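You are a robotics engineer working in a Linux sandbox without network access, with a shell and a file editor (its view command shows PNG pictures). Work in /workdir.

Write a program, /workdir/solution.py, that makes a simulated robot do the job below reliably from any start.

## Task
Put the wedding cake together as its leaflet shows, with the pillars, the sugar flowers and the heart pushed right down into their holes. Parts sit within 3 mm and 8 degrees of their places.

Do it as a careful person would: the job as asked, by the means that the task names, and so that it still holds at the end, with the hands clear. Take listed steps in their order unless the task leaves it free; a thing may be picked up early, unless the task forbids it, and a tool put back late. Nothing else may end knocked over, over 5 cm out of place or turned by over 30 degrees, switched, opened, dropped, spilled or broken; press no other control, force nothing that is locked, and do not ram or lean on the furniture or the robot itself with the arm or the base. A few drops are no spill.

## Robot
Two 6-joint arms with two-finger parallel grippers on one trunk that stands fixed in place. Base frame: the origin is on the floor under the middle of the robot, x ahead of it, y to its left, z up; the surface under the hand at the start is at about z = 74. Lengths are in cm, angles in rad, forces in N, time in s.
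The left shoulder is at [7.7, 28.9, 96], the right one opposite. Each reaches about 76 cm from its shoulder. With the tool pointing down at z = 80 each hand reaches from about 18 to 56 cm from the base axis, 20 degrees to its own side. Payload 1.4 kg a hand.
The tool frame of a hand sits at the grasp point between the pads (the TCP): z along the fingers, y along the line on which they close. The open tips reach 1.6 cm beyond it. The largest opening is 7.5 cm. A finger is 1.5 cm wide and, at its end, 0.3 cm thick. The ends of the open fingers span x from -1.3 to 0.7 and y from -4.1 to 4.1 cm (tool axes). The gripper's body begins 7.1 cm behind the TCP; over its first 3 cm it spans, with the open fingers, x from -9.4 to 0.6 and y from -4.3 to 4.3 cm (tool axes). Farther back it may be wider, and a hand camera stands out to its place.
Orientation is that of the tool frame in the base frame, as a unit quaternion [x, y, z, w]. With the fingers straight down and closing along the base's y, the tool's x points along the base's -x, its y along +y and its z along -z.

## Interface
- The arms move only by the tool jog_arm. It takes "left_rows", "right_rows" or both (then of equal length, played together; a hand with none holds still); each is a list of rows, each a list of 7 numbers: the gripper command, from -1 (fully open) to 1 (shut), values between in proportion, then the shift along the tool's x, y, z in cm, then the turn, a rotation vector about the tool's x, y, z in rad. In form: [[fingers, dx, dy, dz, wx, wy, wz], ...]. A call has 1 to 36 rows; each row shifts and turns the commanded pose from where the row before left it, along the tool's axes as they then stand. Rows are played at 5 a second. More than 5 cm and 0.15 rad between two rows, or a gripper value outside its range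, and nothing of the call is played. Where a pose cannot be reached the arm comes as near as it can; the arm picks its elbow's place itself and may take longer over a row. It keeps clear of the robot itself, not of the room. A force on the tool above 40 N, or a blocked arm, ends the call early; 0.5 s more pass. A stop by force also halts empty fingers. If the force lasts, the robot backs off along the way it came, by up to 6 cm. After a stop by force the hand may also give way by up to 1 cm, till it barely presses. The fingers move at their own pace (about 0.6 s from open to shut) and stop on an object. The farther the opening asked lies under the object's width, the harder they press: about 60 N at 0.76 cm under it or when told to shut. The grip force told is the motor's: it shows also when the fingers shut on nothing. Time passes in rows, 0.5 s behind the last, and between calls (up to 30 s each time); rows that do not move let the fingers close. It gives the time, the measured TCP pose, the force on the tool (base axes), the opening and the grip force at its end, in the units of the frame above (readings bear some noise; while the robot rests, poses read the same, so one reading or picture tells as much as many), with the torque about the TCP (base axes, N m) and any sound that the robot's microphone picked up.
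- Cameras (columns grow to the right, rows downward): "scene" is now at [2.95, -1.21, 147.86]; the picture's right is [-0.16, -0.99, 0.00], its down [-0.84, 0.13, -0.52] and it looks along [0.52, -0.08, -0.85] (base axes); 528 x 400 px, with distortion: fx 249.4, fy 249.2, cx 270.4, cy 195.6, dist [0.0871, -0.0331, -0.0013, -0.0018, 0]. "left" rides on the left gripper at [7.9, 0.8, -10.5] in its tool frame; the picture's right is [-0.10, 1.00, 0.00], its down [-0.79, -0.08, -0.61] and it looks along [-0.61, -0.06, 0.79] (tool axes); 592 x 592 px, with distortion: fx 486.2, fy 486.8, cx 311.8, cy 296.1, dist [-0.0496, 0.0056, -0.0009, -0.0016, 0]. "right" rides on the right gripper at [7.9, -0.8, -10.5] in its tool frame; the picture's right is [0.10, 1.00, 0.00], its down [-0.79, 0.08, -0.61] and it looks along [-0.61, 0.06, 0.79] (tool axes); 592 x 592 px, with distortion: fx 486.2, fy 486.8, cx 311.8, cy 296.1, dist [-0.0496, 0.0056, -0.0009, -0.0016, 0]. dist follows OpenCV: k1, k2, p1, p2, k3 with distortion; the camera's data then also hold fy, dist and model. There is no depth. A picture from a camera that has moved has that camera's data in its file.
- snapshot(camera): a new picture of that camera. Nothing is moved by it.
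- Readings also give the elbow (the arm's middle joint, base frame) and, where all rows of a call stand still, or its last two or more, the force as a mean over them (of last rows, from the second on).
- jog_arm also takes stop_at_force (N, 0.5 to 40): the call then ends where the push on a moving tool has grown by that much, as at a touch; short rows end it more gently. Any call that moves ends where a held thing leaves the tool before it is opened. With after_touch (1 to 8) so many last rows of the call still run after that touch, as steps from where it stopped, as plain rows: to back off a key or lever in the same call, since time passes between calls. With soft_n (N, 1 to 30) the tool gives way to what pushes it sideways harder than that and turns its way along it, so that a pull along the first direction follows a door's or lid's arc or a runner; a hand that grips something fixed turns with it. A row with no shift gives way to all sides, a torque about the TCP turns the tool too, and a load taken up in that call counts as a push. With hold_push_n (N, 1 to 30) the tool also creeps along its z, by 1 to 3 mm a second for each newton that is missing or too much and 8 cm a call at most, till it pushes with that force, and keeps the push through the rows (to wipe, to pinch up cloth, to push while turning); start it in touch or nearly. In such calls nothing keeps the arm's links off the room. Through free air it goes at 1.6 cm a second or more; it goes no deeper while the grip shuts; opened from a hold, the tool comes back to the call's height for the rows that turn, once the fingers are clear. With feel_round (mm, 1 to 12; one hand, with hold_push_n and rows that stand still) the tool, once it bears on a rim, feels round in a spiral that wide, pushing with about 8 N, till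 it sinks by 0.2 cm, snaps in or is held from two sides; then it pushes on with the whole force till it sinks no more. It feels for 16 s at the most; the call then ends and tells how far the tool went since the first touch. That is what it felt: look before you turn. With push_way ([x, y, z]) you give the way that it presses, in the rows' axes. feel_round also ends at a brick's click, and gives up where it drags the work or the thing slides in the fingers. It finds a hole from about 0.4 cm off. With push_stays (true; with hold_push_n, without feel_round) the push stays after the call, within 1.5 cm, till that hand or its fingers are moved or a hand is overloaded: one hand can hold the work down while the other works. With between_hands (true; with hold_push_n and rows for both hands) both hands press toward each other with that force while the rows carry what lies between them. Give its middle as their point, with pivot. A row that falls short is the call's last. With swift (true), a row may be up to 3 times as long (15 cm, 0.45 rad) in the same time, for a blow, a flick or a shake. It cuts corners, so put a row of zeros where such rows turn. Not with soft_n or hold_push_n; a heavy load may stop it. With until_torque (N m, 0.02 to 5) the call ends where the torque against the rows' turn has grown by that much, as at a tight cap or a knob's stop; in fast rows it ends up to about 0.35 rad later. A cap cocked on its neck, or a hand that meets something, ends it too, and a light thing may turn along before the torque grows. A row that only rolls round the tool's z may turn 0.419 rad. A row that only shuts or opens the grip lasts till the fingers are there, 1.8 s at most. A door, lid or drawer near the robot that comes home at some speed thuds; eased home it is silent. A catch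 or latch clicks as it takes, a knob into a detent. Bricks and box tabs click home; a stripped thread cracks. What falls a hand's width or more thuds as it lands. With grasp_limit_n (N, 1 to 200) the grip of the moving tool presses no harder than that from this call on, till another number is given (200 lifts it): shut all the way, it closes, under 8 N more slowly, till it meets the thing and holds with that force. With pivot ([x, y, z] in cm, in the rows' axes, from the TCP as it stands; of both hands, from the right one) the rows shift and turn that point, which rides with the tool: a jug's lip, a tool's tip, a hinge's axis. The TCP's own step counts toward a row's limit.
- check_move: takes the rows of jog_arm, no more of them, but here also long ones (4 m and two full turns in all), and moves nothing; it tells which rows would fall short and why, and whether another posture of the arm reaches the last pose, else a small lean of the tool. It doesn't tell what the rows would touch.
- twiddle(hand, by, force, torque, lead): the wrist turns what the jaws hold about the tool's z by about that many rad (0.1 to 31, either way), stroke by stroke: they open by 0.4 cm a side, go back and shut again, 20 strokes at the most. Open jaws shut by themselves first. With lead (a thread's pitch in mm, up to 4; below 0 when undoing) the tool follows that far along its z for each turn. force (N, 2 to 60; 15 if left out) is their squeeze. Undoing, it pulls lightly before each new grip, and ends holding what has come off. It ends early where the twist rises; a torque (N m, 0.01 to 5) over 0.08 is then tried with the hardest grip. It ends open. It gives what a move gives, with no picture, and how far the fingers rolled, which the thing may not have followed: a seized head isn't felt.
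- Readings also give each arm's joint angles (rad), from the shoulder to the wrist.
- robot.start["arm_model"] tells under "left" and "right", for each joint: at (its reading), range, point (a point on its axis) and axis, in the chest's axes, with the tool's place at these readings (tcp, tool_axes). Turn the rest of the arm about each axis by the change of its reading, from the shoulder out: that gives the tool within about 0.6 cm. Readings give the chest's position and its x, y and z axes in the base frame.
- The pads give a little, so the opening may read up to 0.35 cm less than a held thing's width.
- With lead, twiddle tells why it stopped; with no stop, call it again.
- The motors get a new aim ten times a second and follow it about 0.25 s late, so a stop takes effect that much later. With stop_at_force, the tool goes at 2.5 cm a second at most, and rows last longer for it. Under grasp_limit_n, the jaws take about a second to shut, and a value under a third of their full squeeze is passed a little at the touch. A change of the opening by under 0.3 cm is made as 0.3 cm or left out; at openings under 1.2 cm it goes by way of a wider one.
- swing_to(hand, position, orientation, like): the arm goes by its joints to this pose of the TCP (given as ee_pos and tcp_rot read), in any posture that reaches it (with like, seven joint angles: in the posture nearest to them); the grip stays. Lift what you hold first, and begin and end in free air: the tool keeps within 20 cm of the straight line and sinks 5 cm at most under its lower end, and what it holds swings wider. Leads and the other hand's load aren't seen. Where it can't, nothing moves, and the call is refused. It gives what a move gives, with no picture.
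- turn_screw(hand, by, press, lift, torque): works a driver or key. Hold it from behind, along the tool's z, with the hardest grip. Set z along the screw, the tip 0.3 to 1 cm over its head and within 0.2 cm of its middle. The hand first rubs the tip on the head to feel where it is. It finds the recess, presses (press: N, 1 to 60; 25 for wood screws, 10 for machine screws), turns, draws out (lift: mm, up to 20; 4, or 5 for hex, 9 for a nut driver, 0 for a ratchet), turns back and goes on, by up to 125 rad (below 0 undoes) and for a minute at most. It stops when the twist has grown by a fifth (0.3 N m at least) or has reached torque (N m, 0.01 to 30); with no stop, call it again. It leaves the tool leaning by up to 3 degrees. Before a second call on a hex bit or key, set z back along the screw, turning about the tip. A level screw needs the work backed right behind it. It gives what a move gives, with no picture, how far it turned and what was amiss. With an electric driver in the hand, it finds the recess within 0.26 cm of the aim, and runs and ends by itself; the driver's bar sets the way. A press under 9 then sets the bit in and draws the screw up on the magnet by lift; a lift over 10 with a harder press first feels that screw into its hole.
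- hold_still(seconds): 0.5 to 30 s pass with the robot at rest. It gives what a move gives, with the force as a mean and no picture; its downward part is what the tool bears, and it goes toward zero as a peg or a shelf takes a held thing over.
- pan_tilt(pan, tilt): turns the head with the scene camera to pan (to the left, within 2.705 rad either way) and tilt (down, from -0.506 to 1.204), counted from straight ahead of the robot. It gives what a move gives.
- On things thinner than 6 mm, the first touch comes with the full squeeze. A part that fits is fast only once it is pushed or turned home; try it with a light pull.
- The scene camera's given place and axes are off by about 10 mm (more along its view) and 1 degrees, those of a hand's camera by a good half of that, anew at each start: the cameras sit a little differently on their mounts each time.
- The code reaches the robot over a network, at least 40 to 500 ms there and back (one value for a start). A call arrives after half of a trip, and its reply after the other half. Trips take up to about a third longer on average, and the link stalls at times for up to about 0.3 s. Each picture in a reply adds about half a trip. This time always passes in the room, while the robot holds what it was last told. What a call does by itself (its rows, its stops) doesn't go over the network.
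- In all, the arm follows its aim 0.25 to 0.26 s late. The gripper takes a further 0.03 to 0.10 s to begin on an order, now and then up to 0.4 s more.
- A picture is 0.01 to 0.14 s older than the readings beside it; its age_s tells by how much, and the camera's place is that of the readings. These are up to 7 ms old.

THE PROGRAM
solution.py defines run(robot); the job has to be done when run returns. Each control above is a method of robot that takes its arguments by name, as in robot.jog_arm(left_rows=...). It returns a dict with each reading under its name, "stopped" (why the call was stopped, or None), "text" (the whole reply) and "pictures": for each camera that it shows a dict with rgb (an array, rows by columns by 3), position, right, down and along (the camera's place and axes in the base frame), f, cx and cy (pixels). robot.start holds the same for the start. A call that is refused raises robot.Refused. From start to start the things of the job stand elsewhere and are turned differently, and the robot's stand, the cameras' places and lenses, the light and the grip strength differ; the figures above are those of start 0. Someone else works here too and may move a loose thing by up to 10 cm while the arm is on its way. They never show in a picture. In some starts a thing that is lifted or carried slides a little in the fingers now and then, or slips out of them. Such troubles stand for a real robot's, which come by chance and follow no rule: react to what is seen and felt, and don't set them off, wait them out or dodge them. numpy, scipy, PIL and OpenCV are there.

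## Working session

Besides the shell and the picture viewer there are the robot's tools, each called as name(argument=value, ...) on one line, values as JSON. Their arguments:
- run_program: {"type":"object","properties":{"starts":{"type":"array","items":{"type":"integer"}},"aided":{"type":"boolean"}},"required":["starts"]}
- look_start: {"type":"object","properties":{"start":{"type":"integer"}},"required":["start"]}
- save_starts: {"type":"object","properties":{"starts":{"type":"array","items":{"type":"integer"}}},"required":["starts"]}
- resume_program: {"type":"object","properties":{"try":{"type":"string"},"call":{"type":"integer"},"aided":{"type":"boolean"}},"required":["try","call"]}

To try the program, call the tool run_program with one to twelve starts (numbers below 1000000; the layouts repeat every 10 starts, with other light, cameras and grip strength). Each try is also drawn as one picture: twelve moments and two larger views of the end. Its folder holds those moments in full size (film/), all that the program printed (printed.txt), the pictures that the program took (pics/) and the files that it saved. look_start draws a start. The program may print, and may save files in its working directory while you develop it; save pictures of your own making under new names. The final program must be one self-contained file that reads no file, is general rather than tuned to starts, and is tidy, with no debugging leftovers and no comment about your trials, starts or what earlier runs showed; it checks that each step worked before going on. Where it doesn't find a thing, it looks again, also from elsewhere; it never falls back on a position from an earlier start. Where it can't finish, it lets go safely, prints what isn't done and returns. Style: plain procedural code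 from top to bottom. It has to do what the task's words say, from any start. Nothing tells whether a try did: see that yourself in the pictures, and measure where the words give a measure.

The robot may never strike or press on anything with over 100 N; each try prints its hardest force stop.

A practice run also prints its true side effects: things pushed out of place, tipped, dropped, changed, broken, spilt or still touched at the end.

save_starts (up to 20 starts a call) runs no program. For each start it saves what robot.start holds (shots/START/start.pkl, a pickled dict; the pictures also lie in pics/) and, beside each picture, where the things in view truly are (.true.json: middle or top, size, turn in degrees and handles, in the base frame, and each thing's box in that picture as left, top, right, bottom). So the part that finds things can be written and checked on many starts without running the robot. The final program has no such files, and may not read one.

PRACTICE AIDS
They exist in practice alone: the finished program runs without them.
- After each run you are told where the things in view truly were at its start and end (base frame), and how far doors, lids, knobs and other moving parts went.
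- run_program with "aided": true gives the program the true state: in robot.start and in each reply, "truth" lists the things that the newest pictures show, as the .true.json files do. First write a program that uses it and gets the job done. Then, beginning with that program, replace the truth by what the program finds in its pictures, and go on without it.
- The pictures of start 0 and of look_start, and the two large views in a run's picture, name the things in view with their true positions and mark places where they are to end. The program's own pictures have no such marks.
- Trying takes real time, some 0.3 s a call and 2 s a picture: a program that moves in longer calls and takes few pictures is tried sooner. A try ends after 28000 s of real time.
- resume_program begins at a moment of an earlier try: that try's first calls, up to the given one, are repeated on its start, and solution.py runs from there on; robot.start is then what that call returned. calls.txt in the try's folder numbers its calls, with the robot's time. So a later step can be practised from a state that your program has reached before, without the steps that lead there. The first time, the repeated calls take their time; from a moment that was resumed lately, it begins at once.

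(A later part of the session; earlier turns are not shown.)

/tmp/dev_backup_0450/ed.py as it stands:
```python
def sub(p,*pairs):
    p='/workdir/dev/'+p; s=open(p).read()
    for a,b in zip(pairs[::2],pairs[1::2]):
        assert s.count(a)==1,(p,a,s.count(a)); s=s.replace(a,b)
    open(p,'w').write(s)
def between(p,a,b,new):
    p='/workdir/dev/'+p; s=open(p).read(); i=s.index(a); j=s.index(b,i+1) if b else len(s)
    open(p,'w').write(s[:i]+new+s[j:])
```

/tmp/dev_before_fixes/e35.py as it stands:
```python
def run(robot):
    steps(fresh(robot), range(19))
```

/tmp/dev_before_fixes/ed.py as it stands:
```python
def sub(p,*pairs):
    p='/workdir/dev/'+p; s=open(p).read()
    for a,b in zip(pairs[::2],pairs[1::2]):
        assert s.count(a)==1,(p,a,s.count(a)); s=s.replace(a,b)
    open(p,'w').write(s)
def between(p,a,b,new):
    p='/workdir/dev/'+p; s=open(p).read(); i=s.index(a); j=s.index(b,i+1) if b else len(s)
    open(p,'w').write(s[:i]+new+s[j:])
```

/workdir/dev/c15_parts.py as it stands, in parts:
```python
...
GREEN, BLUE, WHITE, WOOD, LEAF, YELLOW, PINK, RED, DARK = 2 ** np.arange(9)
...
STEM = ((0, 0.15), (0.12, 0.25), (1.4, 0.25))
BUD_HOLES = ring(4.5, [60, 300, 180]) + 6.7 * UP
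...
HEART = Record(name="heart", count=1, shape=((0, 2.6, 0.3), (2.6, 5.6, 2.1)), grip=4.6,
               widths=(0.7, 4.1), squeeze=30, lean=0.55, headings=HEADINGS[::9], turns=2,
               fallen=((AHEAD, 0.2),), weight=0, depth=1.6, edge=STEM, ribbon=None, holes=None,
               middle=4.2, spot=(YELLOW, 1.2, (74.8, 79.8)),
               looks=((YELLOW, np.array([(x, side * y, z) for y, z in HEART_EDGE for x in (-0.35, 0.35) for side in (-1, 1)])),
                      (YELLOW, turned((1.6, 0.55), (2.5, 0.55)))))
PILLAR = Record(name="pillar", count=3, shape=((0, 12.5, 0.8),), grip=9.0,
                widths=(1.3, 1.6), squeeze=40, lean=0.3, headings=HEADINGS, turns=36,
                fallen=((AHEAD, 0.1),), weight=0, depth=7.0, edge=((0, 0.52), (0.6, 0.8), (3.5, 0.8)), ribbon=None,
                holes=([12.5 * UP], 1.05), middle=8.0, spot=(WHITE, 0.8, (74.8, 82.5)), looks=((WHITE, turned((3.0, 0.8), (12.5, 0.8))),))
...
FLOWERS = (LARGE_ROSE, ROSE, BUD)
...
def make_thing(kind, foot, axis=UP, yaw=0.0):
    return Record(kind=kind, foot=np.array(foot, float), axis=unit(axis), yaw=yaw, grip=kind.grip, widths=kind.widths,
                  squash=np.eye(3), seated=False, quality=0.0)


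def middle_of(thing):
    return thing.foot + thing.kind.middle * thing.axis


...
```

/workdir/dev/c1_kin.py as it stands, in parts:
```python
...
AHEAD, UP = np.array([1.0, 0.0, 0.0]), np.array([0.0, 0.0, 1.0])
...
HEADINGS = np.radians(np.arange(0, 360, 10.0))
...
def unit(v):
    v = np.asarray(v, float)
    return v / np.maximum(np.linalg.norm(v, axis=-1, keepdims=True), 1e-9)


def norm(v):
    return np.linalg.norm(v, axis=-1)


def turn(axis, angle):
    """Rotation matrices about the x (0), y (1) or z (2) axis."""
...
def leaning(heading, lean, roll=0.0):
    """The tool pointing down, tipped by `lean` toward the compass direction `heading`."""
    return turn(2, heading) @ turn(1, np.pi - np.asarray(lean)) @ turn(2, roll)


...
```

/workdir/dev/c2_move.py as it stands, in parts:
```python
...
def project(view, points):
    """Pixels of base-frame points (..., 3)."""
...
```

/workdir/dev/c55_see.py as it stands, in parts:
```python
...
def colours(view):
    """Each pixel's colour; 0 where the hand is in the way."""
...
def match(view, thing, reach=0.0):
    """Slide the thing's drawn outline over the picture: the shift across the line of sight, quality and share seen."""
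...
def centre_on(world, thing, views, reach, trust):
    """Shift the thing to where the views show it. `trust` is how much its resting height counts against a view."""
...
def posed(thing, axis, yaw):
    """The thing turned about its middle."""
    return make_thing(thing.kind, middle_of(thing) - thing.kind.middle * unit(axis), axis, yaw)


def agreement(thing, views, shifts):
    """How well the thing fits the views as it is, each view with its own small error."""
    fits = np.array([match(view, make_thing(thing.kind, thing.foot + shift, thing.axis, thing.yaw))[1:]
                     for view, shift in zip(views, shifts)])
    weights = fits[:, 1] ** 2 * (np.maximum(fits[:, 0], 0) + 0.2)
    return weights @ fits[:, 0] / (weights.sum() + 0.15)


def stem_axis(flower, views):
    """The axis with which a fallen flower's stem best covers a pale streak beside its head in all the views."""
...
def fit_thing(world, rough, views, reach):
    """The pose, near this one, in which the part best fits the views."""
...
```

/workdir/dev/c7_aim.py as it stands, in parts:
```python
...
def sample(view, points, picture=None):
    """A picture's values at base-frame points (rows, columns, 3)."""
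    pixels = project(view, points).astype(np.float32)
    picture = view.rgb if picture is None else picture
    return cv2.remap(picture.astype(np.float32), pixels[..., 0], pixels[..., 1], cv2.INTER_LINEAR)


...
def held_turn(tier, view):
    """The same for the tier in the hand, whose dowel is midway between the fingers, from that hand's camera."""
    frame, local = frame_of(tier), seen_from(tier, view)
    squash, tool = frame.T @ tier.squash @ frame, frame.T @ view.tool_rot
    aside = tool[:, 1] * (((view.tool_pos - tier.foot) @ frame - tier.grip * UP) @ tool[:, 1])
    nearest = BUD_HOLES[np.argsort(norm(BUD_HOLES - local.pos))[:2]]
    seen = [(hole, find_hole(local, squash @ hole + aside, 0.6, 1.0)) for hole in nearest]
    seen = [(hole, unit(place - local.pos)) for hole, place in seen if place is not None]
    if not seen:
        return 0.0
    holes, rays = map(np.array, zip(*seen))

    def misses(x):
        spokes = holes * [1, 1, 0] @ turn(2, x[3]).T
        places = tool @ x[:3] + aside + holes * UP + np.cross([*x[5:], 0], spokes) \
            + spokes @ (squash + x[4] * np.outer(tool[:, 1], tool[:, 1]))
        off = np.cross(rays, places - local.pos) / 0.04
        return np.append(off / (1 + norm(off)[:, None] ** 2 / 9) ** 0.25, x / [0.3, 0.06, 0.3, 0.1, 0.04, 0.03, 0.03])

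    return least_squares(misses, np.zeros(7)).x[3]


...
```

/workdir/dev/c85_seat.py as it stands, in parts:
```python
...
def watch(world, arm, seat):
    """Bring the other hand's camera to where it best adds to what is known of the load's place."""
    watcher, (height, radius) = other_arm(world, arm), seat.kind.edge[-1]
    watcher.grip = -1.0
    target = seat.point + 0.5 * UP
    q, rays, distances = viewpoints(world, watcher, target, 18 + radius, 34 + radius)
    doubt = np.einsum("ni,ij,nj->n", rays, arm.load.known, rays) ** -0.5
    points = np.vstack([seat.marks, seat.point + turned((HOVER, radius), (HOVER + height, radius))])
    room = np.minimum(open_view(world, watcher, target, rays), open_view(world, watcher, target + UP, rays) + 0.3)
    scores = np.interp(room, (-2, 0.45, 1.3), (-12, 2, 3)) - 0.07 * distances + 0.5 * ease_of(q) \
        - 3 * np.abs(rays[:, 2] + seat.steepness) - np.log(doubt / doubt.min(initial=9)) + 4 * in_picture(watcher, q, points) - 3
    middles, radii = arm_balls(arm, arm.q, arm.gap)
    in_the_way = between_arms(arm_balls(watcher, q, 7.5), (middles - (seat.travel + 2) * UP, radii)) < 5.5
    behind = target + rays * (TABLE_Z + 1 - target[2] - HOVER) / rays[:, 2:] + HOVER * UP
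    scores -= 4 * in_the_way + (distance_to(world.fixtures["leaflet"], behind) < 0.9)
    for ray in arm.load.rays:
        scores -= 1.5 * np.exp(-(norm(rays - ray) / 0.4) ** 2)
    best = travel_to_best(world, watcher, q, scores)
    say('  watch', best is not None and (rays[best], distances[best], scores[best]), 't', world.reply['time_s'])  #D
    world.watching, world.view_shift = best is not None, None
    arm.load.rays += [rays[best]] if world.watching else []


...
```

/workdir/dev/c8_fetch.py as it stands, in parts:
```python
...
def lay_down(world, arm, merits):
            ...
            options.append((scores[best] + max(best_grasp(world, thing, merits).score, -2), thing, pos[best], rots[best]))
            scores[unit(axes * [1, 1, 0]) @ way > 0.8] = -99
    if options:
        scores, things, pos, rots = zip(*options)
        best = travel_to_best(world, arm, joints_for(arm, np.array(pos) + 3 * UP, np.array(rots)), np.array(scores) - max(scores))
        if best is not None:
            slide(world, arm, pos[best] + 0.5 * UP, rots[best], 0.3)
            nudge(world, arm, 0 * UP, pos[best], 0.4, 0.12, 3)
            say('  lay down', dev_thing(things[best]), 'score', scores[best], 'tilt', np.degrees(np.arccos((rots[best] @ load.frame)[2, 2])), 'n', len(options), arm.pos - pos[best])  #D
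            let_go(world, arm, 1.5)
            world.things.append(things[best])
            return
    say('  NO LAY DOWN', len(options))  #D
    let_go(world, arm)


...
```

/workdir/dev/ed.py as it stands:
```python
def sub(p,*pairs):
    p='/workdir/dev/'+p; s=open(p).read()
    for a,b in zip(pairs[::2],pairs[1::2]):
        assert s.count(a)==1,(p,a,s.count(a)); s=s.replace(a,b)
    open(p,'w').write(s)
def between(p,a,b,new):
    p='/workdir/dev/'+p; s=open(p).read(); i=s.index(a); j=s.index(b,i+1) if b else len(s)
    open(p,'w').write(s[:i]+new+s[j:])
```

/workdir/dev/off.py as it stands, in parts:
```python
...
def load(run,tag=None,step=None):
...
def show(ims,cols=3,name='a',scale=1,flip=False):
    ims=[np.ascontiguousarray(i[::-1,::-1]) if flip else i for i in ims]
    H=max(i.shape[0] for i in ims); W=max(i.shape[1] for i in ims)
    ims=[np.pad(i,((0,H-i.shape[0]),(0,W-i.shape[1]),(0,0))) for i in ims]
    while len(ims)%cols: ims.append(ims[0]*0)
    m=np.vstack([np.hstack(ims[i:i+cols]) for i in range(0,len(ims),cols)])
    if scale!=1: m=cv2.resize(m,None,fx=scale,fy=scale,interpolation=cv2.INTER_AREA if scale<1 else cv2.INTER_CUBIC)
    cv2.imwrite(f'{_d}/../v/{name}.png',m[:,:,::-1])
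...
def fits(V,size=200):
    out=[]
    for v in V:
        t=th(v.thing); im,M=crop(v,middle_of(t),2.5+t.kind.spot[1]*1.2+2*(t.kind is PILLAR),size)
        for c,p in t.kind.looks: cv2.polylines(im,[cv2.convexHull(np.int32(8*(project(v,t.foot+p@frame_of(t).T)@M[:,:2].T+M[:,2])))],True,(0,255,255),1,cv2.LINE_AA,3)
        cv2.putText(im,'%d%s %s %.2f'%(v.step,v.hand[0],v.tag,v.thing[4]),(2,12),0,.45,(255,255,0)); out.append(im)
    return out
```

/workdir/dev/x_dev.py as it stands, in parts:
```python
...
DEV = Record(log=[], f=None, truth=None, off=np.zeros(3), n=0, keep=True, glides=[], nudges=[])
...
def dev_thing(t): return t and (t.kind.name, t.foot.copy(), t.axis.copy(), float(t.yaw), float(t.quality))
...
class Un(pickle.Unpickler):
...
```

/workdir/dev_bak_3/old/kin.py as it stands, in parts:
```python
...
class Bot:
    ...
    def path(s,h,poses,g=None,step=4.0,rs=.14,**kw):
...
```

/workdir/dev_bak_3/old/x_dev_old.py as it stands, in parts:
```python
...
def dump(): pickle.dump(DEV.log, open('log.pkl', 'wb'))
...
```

```bash
cd /workdir; python3 - <<'E'
exec(open('/workdir/dev/ed.py').read())
sub('c7_aim.py','''    if not seen:
        return 0.0
    holes, rays = map(np.array, zip(*seen))

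    def misses(x):
        spokes = holes *''','''    if not seen or local.pos[2] < BUD_HOLES[0, 2] + 1.5:
        return 0.0
    holes, rays = map(np.array, zip(*seen))

    def misses(x):
        spokes = holes *''')
sub('c85_seat.py','for ray in arm.load.rays:','for ray in arm.load.rays[-4:]:')
E
W=170 dev/st 071_start104 18 'last look|sight|aim|watch' 26; W=170 dev/st 071_start95 17 'sight|aim|watch' 42; W=170 dev/st 071_start90 12 'sight|aim|watch' 30
```

```text
=== CHECKPOINT 18 call 1246 t 2210.90 cpu 142.20
FETCH heart [57.29 1.01 98.60] left:[-9.30 -9.20 -9.00 -9.10 -9.30 1.70 1.60 1.40] right:[-9.30 -9.20 -9.00 -9.10 -9.30 1.70 1.60 1.40]
  inspect right (heart [54.46 -30.24 75.61] [.00 .00 1.00] 0.05 0.73) was [54.47 -30.13 79.81] 
  plan 5.19 1 right1 t 2231.80
  at grip [-.18 -.09 .12] [-1.40 .20 -.90]
  lifted gap 4.06 29.10 lean 0.17 pinch [-.30 .00 1.16] 
  lay down (heart [43.79 -10.82 74.55] [-.50 .87 .00] 2.09 0.00) score 1.32 tilt 55.00 n 31 [.01 -.18 -.08]
  inspect right (heart [38.68 -7.35 74.55] [1.00 -.05 .00] -0.05 0.22) was [41.69 -7.19 74.55] 
  FIND AGAIN heart [41.69 -7.19 74.55] 1
  candidates ((heart [42.96 -7.48 74.54] 0.33) (heart [41.74 -8.60 78.17] 0.42))
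  inspect right (heart [42.05 -9.04 74.00] [.00 .00 1.00] 0.15 0.22) was [41.77 -8.56 78.17] 
  FIND AGAIN heart [41.77 -8.56 78.17] 1
  candidates ((heart [40.94 -8.53 78.20] 0.45) (heart [43.01 -7.48 74.53] 0.40) (heart [43.03 -7.51 74.53] 0.40) (heart [41.91 -8.66 78.13] 0.37))
  inspect right (heart [38.73 -7.05 74.55] [1.00 -.10 .00] -0.10 0.33) was [40.93 -8.50 78.20] 
  plan 2.09 1 right1 t 2332.20
  at grip [.10 -.08 .15] [-.50 -.30 .60]
  lifted gap 4.25 27.60 lean 2.09 pinch [.25 .00 1.42] 
  lay down (heart [38.48 9.31 74.55] [.77 .64 .00] 0.70 0.00) score 3.25 tilt 90.00 n 29 [-.06 .14 -.09]
  inspect left (heart [45.15 10.66 74.57] [-.98 .20 .00] 2.94 0.52) was [41.69 12.01 74.55] 
  plan 2.21 0 right t 2381.20
  at grip [.03 .04 -.14] [-3.30 -3.30 -.30]
  lifted gap 4.02 28.90 lean 1.40 pinch [-.34 .00 1.48] 
  over (2.11 -2.29) t 2415.00
   sink 0.00 -0.64 0.57 [-1.20 -.60 -.40]
  probe [.11 .13 -1.27] [-1.20 -.40 .10] 
  push [.16 .08 .11] [1.50 1.10 .80] 4.02 
=== CHECKPOINT 17 call 949 t 2273.00 cpu 133.87
FETCH rosebud [36.06 -5.01 93.40] left:[-9.30 -9.10 1.40 1.20 1.00 .90 .80 .70] right:[-9.30 1.10 1.40 1.20 1.00 .90 .80 .70]
  inspect right (rosebud [31.39 -13.73 73.98] [.00 .00 1.00] 0.00 0.42) was [32.18 -14.00 78.38] 
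  plan 2.33 0 right t 2296.50
  last look FAILS [-.03 -.42 -.78] 0.06 1.00
  not reached
  inspect right (rosebud [30.76 -12.37 77.64] [.26 -.53 -.81] 0.00 0.32) was [31.39 -13.73 77.18] 
  plan 3.31 2 left2s t 2325.20
  last look [-.15 -.24 .19] 0.45 1.00
  last look [.18 .10 -.05] 0.41 0.98
  at grip [-.01 .02 -.14] [-.50 1.10 .00]
  lifted gap 0.00 27.10 lean 2.86 pinch [-.16 .00 .90] 
  inspect right (rosebud [30.82 -12.69 77.77] [.25 -.43 -.87] 0.00 0.29) was [31.62 -14.20 75.18] 
  FIND AGAIN rosebud [31.62 -14.20 75.18] 1
  candidates ((rosebud [30.94 -14.49 77.15] 0.63))
  inspect right (rosebud [31.09 -12.24 77.61] [.18 -.56 -.81] 0.00 0.36) was [30.96 -14.50 77.15] 
  plan 1.58 2 left2s t 2428.90
  last look [-.00 -.04 .02] 0.32 0.97
  last look [-.43 -.21 .01] 0.29 0.87
  at grip [.01 -.10 -.14] [.10 -1.30 -.30]
  lifted gap 0.00 0.00 lean 2.44 pinch [-.10 .00 .88] 
  inspect right (rosebud [30.30 -12.62 77.65] [.36 -.46 -.81] 0.00 0.31) was [31.24 -14.27 75.05] 
  plan 2.62 2 right2s t 2494.50
  last look [-.08 -.08 -.01] 0.34 1.00
  last look [-.07 .03 .01] 0.33 1.00
  at grip [-.09 -.02 -.07] [-.70 -1.90 -.20]
  lifted gap 0.00 14.70 lean -2.79 pinch [-.13 -.00 .95] 
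  back off right 1.45 [1.67 2.06 2.37 2.56 2.76 2.96]
  inspect right (rosebud [30.80 -11.95 77.44] [.21 -.64 -.74] 0.00 0.41) was [31.31 -14.15 75.05] 
  plan 1.48 2 right2s t 2547.40
  last look [.16 -.09 -.01] 0.31 0.98
  last look [.12 -.05 -.00] 0.32 0.94
  at grip [-.04 -.24 .71] [-1.60 -3.10 8.20]
  not reached
  back off right 1.15 [1.90 2.69 3.51 4.39 5.14 4.94]
  inspect right (rosebud [32.11 -11.92 74.08] [-.20 -.82 .54] 0.00 0.56) was [31.74 -14.12 75.05] 
  plan 2.01 1 left1 t 2594.80
  last look [-.14 .34 -.24] 0.43 1.00
  last look [-.16 -.05 -.01] 0.43 1.00
  at grip [-.12 -.02 -.09] [2.00 -4.80 -.70]
  lifted gap 2.23 35.50 lean 1.05 pinch [-.14 .00 .97] 
  lay down (rosebud [29.36 9.72 74.23] [.88 .32 .36] 0.35 0.00) score 3.81 tilt 65.00 n 45 [.04 -.08 -.11]
=== CHECKPOINT 12 call 754 t 1583.20 cpu 95.70
FETCH rose [46.12 -7.24 82.20] left:[-9.30 1.00 1.70 1.50 1.30 1.20 1.10 .80] right:[1.60 1.70 1.70 1.50 1.30 1.20 1.10 .70]
  inspect right (rose [57.27 -31.80 77.79] [.00 -.63 -.78] 0.00 0.33) was [57.39 -33.78 75.13] 
  plan 3.05 2 right2s t 1609.40
  last look [.12 .12 .14] 0.37 1.00
  last look [.03 .12 -.03] 0.35 1.00
  at grip [.03 .04 -.06] [2.20 -.10 .60]
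  lifted gap 0.00 0.00 lean -2.57 pinch [-.13 -.00 .97] 
  inspect right (rose [57.99 -32.62 78.24] [-.20 -.36 -.91] 0.00 0.40) was [57.43 -33.66 75.29] 
  plan 2.60 2 right2s t 1648.10
  last look [-.05 .06 -.00] 0.44 1.00
  last look [.01 -.07 -.06] 0.46 1.00
  at grip [.02 -.01 -.02] [1.20 -.50 -.30]
  lifted gap 0.00 5.40 lean -2.17 pinch [-.13 -.00 .98] 
  inspect right (rose [55.65 -37.70 77.81] [.05 .64 -.77] 0.00 0.52) was [57.30 -33.83 75.12] 
  plan 2.55 1 right1 t 1687.20
  last look [-.08 .08 .05] 0.34 1.00
  last look [-.00 -.11 -.10] 0.32 1.00
  at grip [.05 -.02 -.04] [-2.10 -.50 -.50]
  lifted gap 2.69 35.40 lean 2.62 pinch [-.18 .00 .98] 
  lay down (rose [36.89 21.52 74.23] [-.16 .92 .36] 1.75 0.00) score 1.92 tilt 100.00 n 39 [.07 .15 .20]
  inspect left (rose [36.65 20.93 74.28] [-.10 .94 .32] 0.00 0.74) was [36.35 24.59 75.45] 
  plan 3.03 0 left t 1749.30
  last look [-.01 .00 .00] 0.81 1.00
  last look [.04 .05 .02] 0.78 1.00
  at grip [.02 .04 .10] [-1.00 -.50 -.20]
  lifted gap 2.72 35.60 lean 1.05 pinch [-.15 .00 1.14] 
  over (1.76 -40.18) t 1778.50
   sink 0.00 -0.22 0.32 [-1.30 -.50 -.30]
  probe [-.00 .11 -1.43] [.70 -.30 -1.10] 
```

```bash
cd /workdir; dev/o <<'E'
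V=load('071_start95','inspect',17)[:12]+load('071_start90','inspect',12)[:9]+load('071_start104','inspect',18)[3:6]
show(fits(V,210),6)
E
sed -n '/^def resting_height/,/^def find_parts/p' dev/c55_see.py
```

```text
def resting_height(world, thing):
    """Where the thing's middle is if it rests on what is under it, or stands in its holder."""
    kind, standing = thing.kind, thing.axis[2] > 0.95
    support = support_at(world, middle_of(thing) + 0.5 * UP, 0.55 * kind.spot[1] * (standing and kind in FLOWERS))
    if standing:
        sunk = {PILLAR.name: 2.9, COLLAR.name: 0, TOP_TIER.name: 0, MIDDLE_TIER.name: -5.0}.get(kind.name, kind.depth)
        return support + kind.middle - sunk * (support > 76.5)
    points = np.vstack([points for _, points in kind.looks]) - kind.middle * UP
    return support - (points @ frame_of(thing)[2]).min()


def centre_on(world, thing, views, reach, trust):
    """Shift the thing to where the views show it. `trust` is how much its resting height counts against a view."""
    shifts, qualities, shares = map(np.array, zip(*[match(view, thing, reach) for view in views]))
    weights = shares ** 2 * np.maximum(qualities, 0) ** 3
    rise = resting_height(world, thing) - middle_of(thing)[2]
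    rays = unit([middle_of(thing) - view.pos for view in views])
    across = np.eye(3) - rays[:, :, None] * rays[:, None, :]
    level = np.outer(UP, UP) * trust * (weights.max() + 1e-3) / (1 + (rise / 0.8) ** 4)
    move = np.zeros(3)
    for _ in range(3):
        fair = weights / (1 + (norm(apply(across, shifts - move)) / 0.5) ** 2)
        move = np.linalg.solve((fair[:, None, None] * across).sum(0) + level + 1e-3 * np.eye(3), fair @ shifts + level @ UP * rise)
    thing.foot = thing.foot + move
    doubts = np.minimum(norm(apply(across, shifts - move)) ** 2, 1) * 0.3
    weights = shares ** 2 * np.maximum(qualities, 0.25)
    thing.quality = weights @ (qualities - doubts) / (weights.sum() + 0.1)
    return shares > 0


def posed(thing, axis, yaw):
    """The thing turned about its middle."""
    return make_thing(thing.kind, middle_of(thing) - thing.kind.middle * unit(axis), axis, yaw)


def agreement(thing, views, shifts):
    """How well the thing fits the views as it is, each view with its own small error."""
    fits = np.array([match(view, make_thing(thing.kind, thing.foot + shift, thing.axis, thing.yaw))[1:]
                     for view, shift in zip(views, shifts)])
    weights = fits[:, 1] ** 2 * (np.maximum(fits[:, 0], 0) + 0.2)
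    return weights @ fits[:, 0] / (weights.sum() + 0.15)


def stem_axis(flower, views):
    """The axis with which a fallen flower's stem best covers a pale streak beside its head in all the views."""
    tilts, headings = (a.ravel() for a in np.meshgrid(np.radians(np.arange(57, 181, 3.0)), np.radians(np.arange(0, 360, 4.0))))
    axes, total = leaning(headings, np.pi - tilts)[:, :, 2], 0
    for view in views:
        middle = middle_of(flower) + match(view, flower, 0.5)[0]
        ray = unit(middle - view.pos)
        points = middle + axes[:, None] * (np.array([-0.6, 0.1, 0.4, 0.7, 1.0, 1.3, 1.6]) - flower.kind.middle)[:, None]
        side = 0.55 * unit(np.cross(axes, ray))[:, None]
        pale = cv2.GaussianBlur(np.float32(colours(view) & (WHITE | WOOD) > 0), (0, 0), 2.0)
        streak = sample(view, points, pale) - np.maximum(sample(view, points + side, pale), sample(view, points - side, pale))
        hidden = (axes @ ray < 0)[:, None] & (norm(np.cross(points - middle, ray)) < flower.kind.spot[1])
        total += np.where(hidden, 0.2, np.maximum(streak, 0)) @ [-1, 1, 1, 1, 1, 1, 1]
    return unit(np.maximum(total - 0.93 * total.max(), 0) * (axes @ axes[total.argmax()] > 0.95) @ axes + 1e-6 * axes[total.argmax()])


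def turn_to_fit(thing, views):
    """The fallen or standing part turned to the direction in which it best fits the views."""
    if thing.kind in FLOWERS:
        return thing if thing.axis[2] > 0.9 else posed(thing, stem_axis(thing, views), 0.0)
    standing = thing.axis[2] > 0.9
    if standing and thing.kind is not HEART:
        return thing
    for turns in (HEADINGS[:18 if standing else 36:2], (0, -0.2, 0.2), (0, -0.1, 0.1), (0, -0.05, 0.05)):
        shifts = [match(view, thing, 0.5)[0] for view in views]
        thing = max((posed(thing, turn(2, angle) @ thing.axis, thing.yaw + angle) for angle in turns),
                    key=lambda trial: agreement(trial, views, shifts))
    return thing


def fit_thing(world, rough, views, reach):
    """The pose, near this one, in which the part best fits the views."""
    kind, best = rough.kind, rough
    views = [view for view, shown in zip(views, centre_on(world, rough, views, reach, 0.05)) if shown]
    if rough.quality < 0.08:
        return rough
    views = sorted(views, key=lambda view: -np.prod(match(view, rough, 0.6)[1:]))[:5]
    ray, rough.quality = middle_of(rough) - views[0].pos, 0.0
    for axis, doubt in ((UP, 0.0), *kind.fallen):
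        thing = posed(rough, axis, 0.0)
        rise = resting_height(world, thing) - middle_of(thing)[2]
        if abs(rise) > 2.6:
            continue
        thing.foot += ray * rise / ray[2]
        centre_on(world, thing, views, 0.9, 2.0)
        for _ in range(2 if kind in FLOWERS and axis[2] < 0.9 else 1):
            thing = turn_to_fit(thing, views)
            centre_on(world, thing, views, 0.6, 2.0)
        thing.quality -= doubt
        best = max(best, thing, key=lambda thing: thing.quality)
    return best


def top_view(views, grid, z, colour):
    """The share of the views that show this colour at each grid point on the level z."""
    hits, count = 0, 0.6
    for view in views:
        points = grid + z * UP
        pixels = np.float32(project(view, points))
        seen = cv2.remap(colours(view), pixels[..., 0], pixels[..., 1], cv2.INTER_NEAREST)
        weight = (seen > 0) * np.maximum(unit(view.pos - points)[..., 2], 0) ** 2
        hits, count = hits + weight * (seen & colour > 0), count + weight
    return np.float32(hits / count)


def grid_around(x, y, length, width):
    """Points 0.4 apart; rows run along x and columns along y."""
    xs, ys = np.meshgrid(np.arange(x - length, x + length, 0.4), np.arange(y - width, y + width, 0.4), indexing="ij")
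    return np.stack([xs, ys, 0 * xs], -1)


def stands_out(picture, length, width, rounding, rim, yaw=0.0):
    """How much more of the picture lies in a rounded box than in a rim around it, at each grid point."""
    half = 0.4 * np.ceil((np.hypot(length, width) + rounding + rim) / 0.4)
    beside = distance_to([(0, 0, yaw, length, width, rounding, 999)], grid_around(0, 0, half + 0.2, half + 0.2) + [0.2, 0.2, 200])
    inside, around = beside < 0, (beside > 0.3) & (beside < rim)
    return cv2.filter2D(picture, -1, np.float32(inside / inside.sum() - around / around.sum()), borderType=cv2.BORDER_CONSTANT)


def find_box(picture, grid, length, width, yaws):
    """The x, y and yaw of the box with these half sides that stands out best in a top view."""
    scores = np.array([stands_out(picture, length, width, 0, 2.5, yaw) for yaw in yaws])
    best, row, column = np.unravel_index(scores.argmax(), scores.shape)
    return (*grid[row, column, :2], yaws[best])


def find_fixtures(world, views):
    """The flower block, the pillar rack and the leaflet, which leans back from its foot."""
    grid = grid_around(*world.cake[:2], 25, 62)
    for name, colour, length, width, top in (("block", BLUE, 8.5, 10.5, 77.2), ("rack", WOOD, 9.0, 3.0, 77.4)):
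        picture = np.minimum(top_view(views, grid, TABLE_Z, colour), top_view(views, grid, top, colour))
        world.fixtures[name] = [(*find_box(picture, grid, length, width, np.arange(-1.56, 1.57, 0.06)), length, width, 0, top)]
    paper = top_view(views, grid, TABLE_Z, WHITE | WOOD) - top_view(views, grid, TABLE_Z, GREEN | BLUE)
    paper[norm(grid[..., :2] - world.cake[:2]) < 13] = -0.5
    x, y, yaw = find_box(paper[50:-8], grid[50:], 3.0, 21.0, np.arange(-0.36, 0.37, 0.04))
    world.fixtures["leaflet"] = [(x + (back + 7) * np.cos(yaw), y + (back + 7) * np.sin(yaw), yaw, 10, 22.3, 0, top)
                                 for back, top in ((0, 77), (1.4, 80), (2.9, 84), (4.8, 89), (7.3, 95), (10, 102))]
    world.fixtures["unknown"] = [(45, 0, 0, 30, 70, 0, 87)]


def overlap(a, b):
    """Whether two things would take the same room."""
    reach = [thing.kind.spot[1] for thing in (a, b)]
    offset = middle_of(a) - middle_of(b)
    return norm(offset[:2]) < 0.75 * sum(reach) and abs(offset[2]) < 1.5 + sum(reach)


def missing(world, kind):
    return kind.count - sum(thing.kind is kind for thing in world.things)


def find_parts(world, views, grid, on_cake=(), least=0.3):
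```

View /workdir/v/a.png

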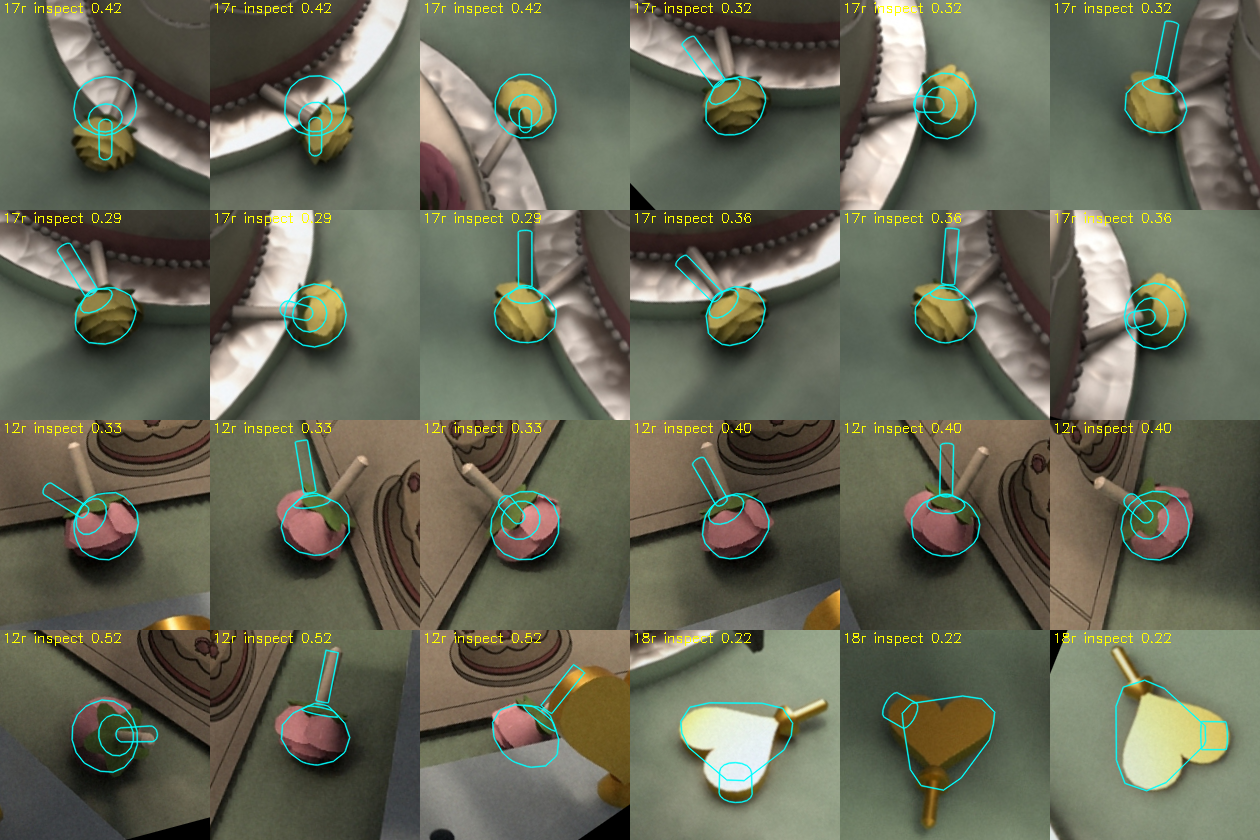

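```bash
cd /workdir; cp dev/c55_see.py /tmp/c55_old.py; python3 - <<'E'
exec(open('/workdir/dev/ed.py').read())
between('c55_see.py','def stem_axis(','def fit_thing','''def stem_axis(thing, views):
    """The axis with which a fallen part's stem best covers a pale streak, or a pair of edges, beside its head in all the views."""
    tilts = [90] if thing.kind is HEART else np.arange(57, 181, 3.0)
    tilts, headings = (a.ravel() for a in np.meshgrid(np.radians(tilts), np.radians(np.arange(0, 360, 4.0))))
    axes, total = leaning(headings, np.pi - tilts)[:, :, 2], 0
    for view in views:
        middle = middle_of(thing) + match(view, thing, 0.5)[0]
        ray = unit(middle - view.pos)
        points = middle + axes[:, None] * (np.array([-0.6, 0.1, 0.4, 0.7, 1.0, 1.3, 1.6]) - thing.kind.middle)[:, None]
        pixels = project(view, points)
        side = project(view, points[:, 3] + unit(np.cross(axes, ray))) - pixels[:, 3]
        across = np.float32(pixels[:, :, None] + np.arange(-0.5, 0.51, 0.1)[:, None] * side[:, None, None]).reshape(len(axes), -1, 2)
        pale = cv2.GaussianBlur(np.float32(colours(view) & (WHITE | WOOD | YELLOW * (thing.kind is HEART)) > 0), (0, 0), 2.0)
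        grey = np.log(cv2.GaussianBlur(np.float32(view.rgb[..., 0]), (0, 0), 0.8) + 10)
        pale, grey = (cv2.remap(picture, across, None, cv2.INTER_LINEAR).reshape(len(axes), 7, 11) for picture in (pale, grey))
        streak = np.maximum(pale[..., 5] - np.maximum(pale[..., 0], pale[..., 10]), 0)
        edges = np.abs(grey[..., 2:] - grey[..., :-2]).clip(0, 0.2) / 0.2
        edged = np.minimum(edges[..., :4], edges[..., 5:])
        edged = edged[np.arange(len(axes)), :, edged[:, 1:].sum(1).argmax(1)]
        hidden = (axes @ ray < 0)[:, None] & (norm(np.cross(points - middle, ray)) < thing.kind.spot[1])
        total += np.where(hidden, 0.2 + EDGE * .3, streak + EDGE * edged) @ [-1, 1, 1, 1, 1, 1, 1]
    DEV.total = total.max() / len(views)  #D
    return unit(np.maximum(total - 0.93 * total.max(), 0) * (axes @ axes[total.argmax()] > 0.95) @ axes + 1e-6 * axes[total.argmax()])


def turn_to_fit(thing, views):
    """The fallen or standing part turned to the direction in which it best fits the views."""
    standing = thing.axis[2] > 0.9
    if not standing and thing.kind.edge is STEM:
        axis = stem_axis(thing, views)
        thing = posed(thing, axis, np.arctan2(axis[1], axis[0]))
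    if thing.kind is HEART or thing.kind is PILLAR and not standing:
        rough = HEADINGS[:18:2] if standing or thing.kind is PILLAR else [0]
        for turns in (rough, (0, -0.2, 0.2), (0, -0.1, 0.1), (0, -0.05, 0.05)):
            shifts = [match(view, thing, 0.5)[0] for view in views]
            thing = max((posed(thing, turn(2, angle) @ thing.axis, thing.yaw + angle) for angle in turns),
                        key=lambda trial: agreement(trial, views, shifts))
    return thing


''')
sub('c55_see.py','HEADINGS[:18:2] if standing or thing.kind is PILLAR else [0]','HEADINGS[:18 if standing else 36:2] if standing or thing.kind is PILLAR else [0]',
'range(2 if kind in FLOWERS and axis[2] < 0.9 else 1)','range(2 if kind.edge is STEM and axis[2] < 0.9 else 1)')
E
cat > dev/t_stem.py <<'E'
import glob,time,sys
G=dict(globals()); exec(open('/tmp/c55_old.py').read(),G)
def cases(pats):
    out=[]
    for run in sorted(sum([glob.glob('runs/'+p) for p in pats],[])):
        if not os.path.exists(run+'/log.pkl'): continue
        V=load(run[5:],'inspect'); i=0
        while i<len(V):
            j=i
            while j<len(V) and V[j].thing is not None and V[i].thing is not None and np.allclose(V[j].thing[1],V[i].thing[1]): j+=1
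            j=max(j,i+1); t=V[i].thing and th(V[i].thing)
            if t and t.kind.edge is STEM and (t.axis[2]<.9 or V[i].thing[4]<.5) and V[i].thing[4]>.1:
                w=Record(**Un(open('%s/w%d.pkl'%(run,V[i].step),'rb')).load()[0]); out.append((run[5:],w,V[i:j],t))
            i=j
    return out
E
dev/o <<'E'
exec(open('dev/t_stem.py').read())
C=cases(['066_*','071_*']); print(len(C))
res=[]
for run,w,V,t in C:
    mk=lambda: make_thing(t.kind,t.foot,t.axis,t.yaw)
    t0=time.time(); a=G['fit_thing'](w,mk(),V,2.0); t1=time.time(); r=[a]
    for EDGE in (.5,1.):
        r.append(fit_thing(w,mk(),V,2.0))
    t2=time.time(); res.append(r)
    ang=[np.degrees(np.arccos(np.clip(a.axis@b.axis,-1,1))) for b in r[1:]]
    if max(ang)>7: print(len(res)-1,run,V[0].step,t.kind.name,'q',np.array([b.quality for b in r]),'ang',np.array(ang).round(),'tilt',np.degrees(np.arccos([b.axis[2] for b in r])).round(),'%.2f %.2f'%(t1-t0,(t2-t1)/2))
print(np.mean([[b.quality for b in r] for r in res],0))
pickle.dump([[dev_thing(b) for b in r] for r in res],open('/tmp/stem.pkl','wb'))
E
```

```text
154
4 066_start80 9 rose q [0.38 0.45 0.45] ang [13. 15.] tilt [153. 149. 148.] 0.22 0.16
11 066_start80 12 rose q [0.38 0.38 0.46] ang [ 1. 27.] tilt [147. 147. 144.] 0.24 0.17
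12 066_start80 12 rose q [0.39 0.47 0.47] ang [25. 28.] tilt [151. 147. 144.] 0.22 0.15
37 066_start82 15 rosebud q [0.47 0.35 0.35] ang [82. 82.] tilt [82.  0.  0.] 0.21 0.15
59 066_start85 16 rosebud q [0.33 0.45 0.45] ang [122. 122.] tilt [  0. 122. 122.] 0.19 0.13
60 066_start85 17 rosebud q [0.55 0.27 0.27] ang [66. 66.] tilt [66.  0.  0.] 0.20 0.14
101 071_start104 18 heart q [0.21 0.45 0.45] ang [119. 119.] tilt [90. 90. 90.] 0.27 0.23
103 071_start104 18 heart q [0.34 0.58 0.57] ang [116. 116.] tilt [90. 90. 90.] 0.24 0.19
109 071_start90 9 rose q [0.42 0.45 0.45] ang [10. 10.] tilt [153. 153. 153.] 0.22 0.15
116 071_start90 12 rose q [0.32 0.48 0.48] ang [48. 48.] tilt [141. 139. 139.] 0.21 0.14
117 071_start90 12 rose q [0.4  0.41 0.48] ang [ 3. 24.] tilt [156. 154. 147.] 0.21 0.15
146 071_start95 17 rosebud q [0.48 0.52 0.52] ang [60. 60.] tilt [ 61. 100. 100.] 0.17 0.11
147 071_start95 17 rosebud q [0.32 0.52 0.52] ang [68. 67.] tilt [144.  89.  90.] 0.19 0.13
148 071_start95 17 rosebud q [0.53 0.53 0.53] ang [56. 57.] tilt [57. 90. 93.] 0.18 0.13
149 071_start95 17 rosebud q [0.48 0.51 0.51] ang [98. 98.] tilt [59. 91. 91.] 0.18 0.13
150 071_start95 17 rosebud q [0.31 0.46 0.46] ang [38. 38.] tilt [144. 120. 120.] 0.19 0.13
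151 071_start95 17 rosebud q [0.4  0.54 0.54] ang [51. 51.] tilt [138.  98.  98.] 0.19 0.13
152 071_start95 17 rosebud q [0.56 0.55 0.55] ang [42. 42.] tilt [57. 99. 99.] 0.18 0.13
[0.62 0.63 0.63]
```

```bash
cd /workdir; dev/o <<'E'
exec(open('dev/t_stem.py').read())
C=cases(['066_*','071_*']); R=pickle.load(open('/tmp/stem.pkl','rb')); ims=[]
for i in (37,60,59,12,117,146,150,101):
    for v in C[i][2][:3]:
        v.thing=R[i][2]; v.tag=str(i)
    ims+=fits(C[i][2][:3],200)
show(ims,6)
EDGE=1.
for i in (37,60):
    run,w,V,t=C[i]; print(t.axis)
    th0=posed(t,-UP,0.)
    for k in range(2):
        ax=stem_axis(th0,V); th0=posed(th0,ax,0.); centre_on(w,th0,V,.6,2.); print(ax,th0.quality,DEV.total)
E
```

```text
[0. 0. 1.]
[-0.34 -0.94 -0.05] 0.1031928700193307 4.146082401275635
[-0.16 -0.96 -0.24] 0.23293557371056928 4.846944570541382
[-0.34 -0.85  0.41]
[-0.74  0.43 -0.52] 0.2516654376203724 3.9281336863835654
[-0.65  0.38 -0.65] 0.24350697280782793 4.071637868881226
```

View /workdir/v/a.png

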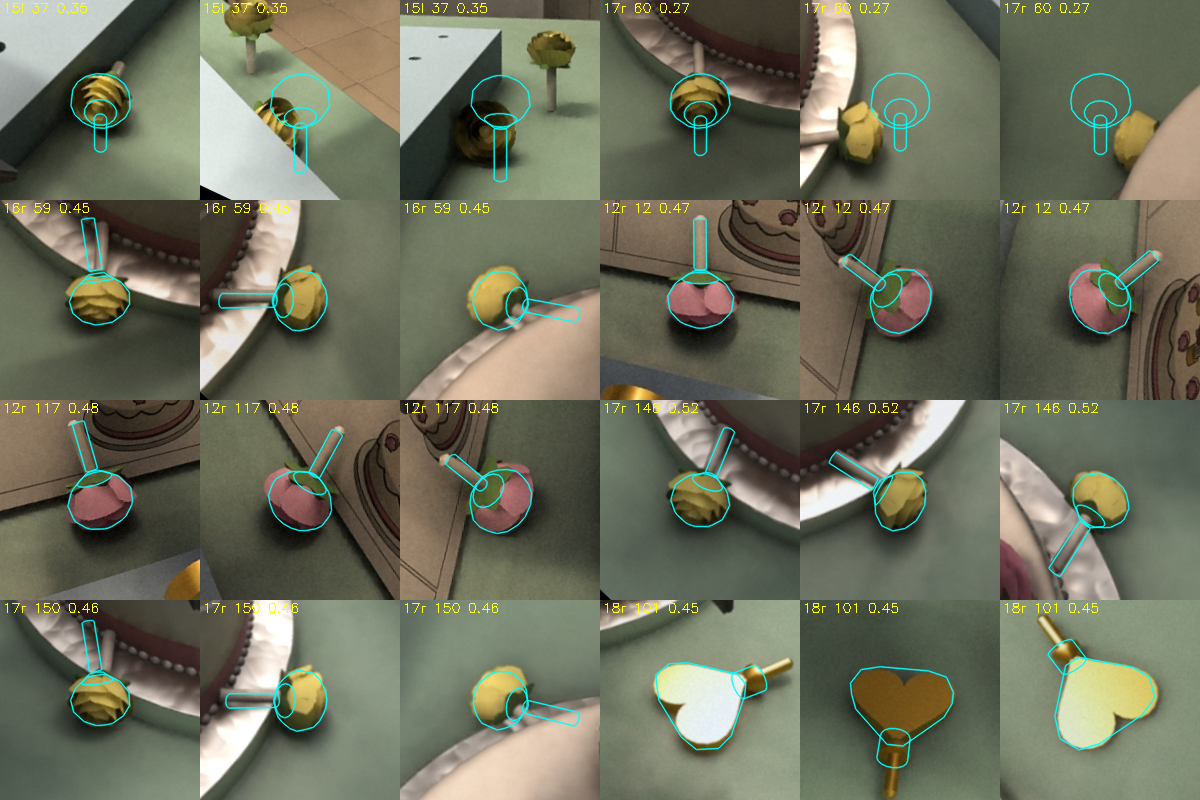

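```bash
cd /workdir; python3 - <<'E'
exec(open('/workdir/dev/ed.py').read())
sub('c55_see.py','''        total += np.where(hidden, 0.2 + EDGE * .3, streak + EDGE * edged) @ [-1, 1, 1, 1, 1, 1, 1]
''','''        total += np.where(hidden, 0.2 + EDGE * .3, streak + EDGE * edged) @ [-PAST, 1, 1, 1, 1, 1, 1]
        leaves = cv2.GaussianBlur(np.float32(colours(view) == LEAF), (0, 0), 0.35 * norm(side).mean())
        total += CALYX * sample(view, middle + thing.kind.spot[1] * 0.8 * axes[:, None], leaves)[:, 0] * (axes @ ray < 0.3)
''')
E
dev/o <<'E'
exec(open('dev/t_stem.py').read())
C=cases(['066_*','071_*']); R=pickle.load(open('/tmp/stem.pkl','rb'))
hard=[4,11,12,37,59,60,109,116,117,146,147,148,149,150,151,152]
for EDGE,PAST,CALYX in ((1,1,0),(1,2.5,0),(.6,2.5,0),(1,2.5,4),(.6,2.5,4),(1,1,4),(1,2.5,10)):
    r=[fit_thing(w,make_thing(t.kind,t.foot,t.axis,t.yaw),V,2.0) for run,w,V,t in (C[i] for i in hard)]
    print(EDGE,PAST,CALYX,'q %.3f'%np.mean([b.quality for b in r]),' '.join('%d/%d'%(np.degrees(np.arccos(b.axis[2])),np.degrees(np.arctan2(b.axis[1],b.axis[0]))) for b in r))
E
```

```text
1 1 0 q 0.469 147/-160 143/-164 143/-165 0/0 121/-97 0/0 152/-148 138/-169 147/-167 100/-112 89/-110 93/-110 91/-110 119/-92 97/-109 99/-107
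1 2.5 0 q 0.472 147/-163 144/-164 144/-165 0/0 113/-104 0/0 152/-148 138/-168 147/-167 103/-111 95/-111 90/-112 90/-110 116/-92 99/-109 97/-108
0.6 2.5 0 q 0.468 147/-161 143/-164 147/-164 0/0 112/-105 0/0 153/-142 138/-168 155/-133 103/-111 95/-111 90/-113 90/-110 116/-93 98/-109 97/-108
1 2.5 4 q 0.472 147/-163 144/-164 144/-165 0/0 113/-104 121/158 152/-148 138/-168 147/-167 103/-111 95/-111 90/-112 90/-110 116/-92 99/-109 97/-108
0.6 2.5 4 q 0.468 147/-161 143/-164 147/-164 0/0 112/-105 0/0 153/-142 138/-168 155/-133 104/-111 95/-111 90/-113 91/-110 116/-93 98/-109 97/-108
1 1 4 q 0.469 147/-160 143/-164 143/-165 0/0 121/-97 0/0 152/-148 138/-169 147/-167 100/-112 89/-110 93/-110 91/-110 119/-92 97/-109 99/-107
1 2.5 10 q 0.445 147/-163 144/-164 57/-25 0/0 113/-104 0/0 58/40 57/58 58/51 104/-111 95/-111 90/-112 91/-110 116/-92 99/-109 97/-108
```

```bash
cd /workdir; python3 - <<'E'
exec(open('/workdir/dev/ed.py').read())
sub('c55_see.py','''        total += np.where(hidden, 0.2 + EDGE * .3, streak + EDGE * edged) @ [-PAST, 1, 1, 1, 1, 1, 1]
        leaves = cv2.GaussianBlur(np.float32(colours(view) == LEAF), (0, 0), 0.35 * norm(side).mean())
        total += CALYX * sample(view, middle + thing.kind.spot[1] * 0.8 * axes[:, None], leaves)[:, 0] * (axes @ ray < 0.3)
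    DEV.total = total.max() / len(views)  #D
''','''        total += np.where(hidden, 0.5, streak + edged) @ [-2.5, 1, 1, 1, 1, 1, 1]
''')
sub('c8_fetch.py',"np.degrees(np.arccos((rots[best] @ load.frame)[2, 2]))","np.degrees(np.arccos(min(1, (rots[best] @ load.frame)[2, 2])))")
E
dev/o <<'E'
exec(open('dev/t_stem.py').read())
C=cases(['066_*','071_*']); R=pickle.load(open('/tmp/stem.pkl','rb')); A=[]
for i,(run,w,V,t) in enumerate(C):
    b=fit_thing(w,make_thing(t.kind,t.foot,t.axis,t.yaw),V,2.0); a=th(R[i][0])
    A.append((np.degrees(np.arccos(np.clip(a.axis@b.axis,-1,1))),b.quality-R[i][0][4]))
A=np.array(A); print(np.quantile(A[:,0],[.5,.8,.9]),np.flatnonzero(A[:,0]>7),np.flatnonzero(A[:,1]<-.04),A[:,1].mean())
E
./mk dev/e35.py
```

```text
[ 0.88  2.22 25.97] [  4  11  12  37  39  59  60  85 101 103 109 116 117 146 147 148 149 150 151 152] [37 39 60 85] 0.008326301397458023
```

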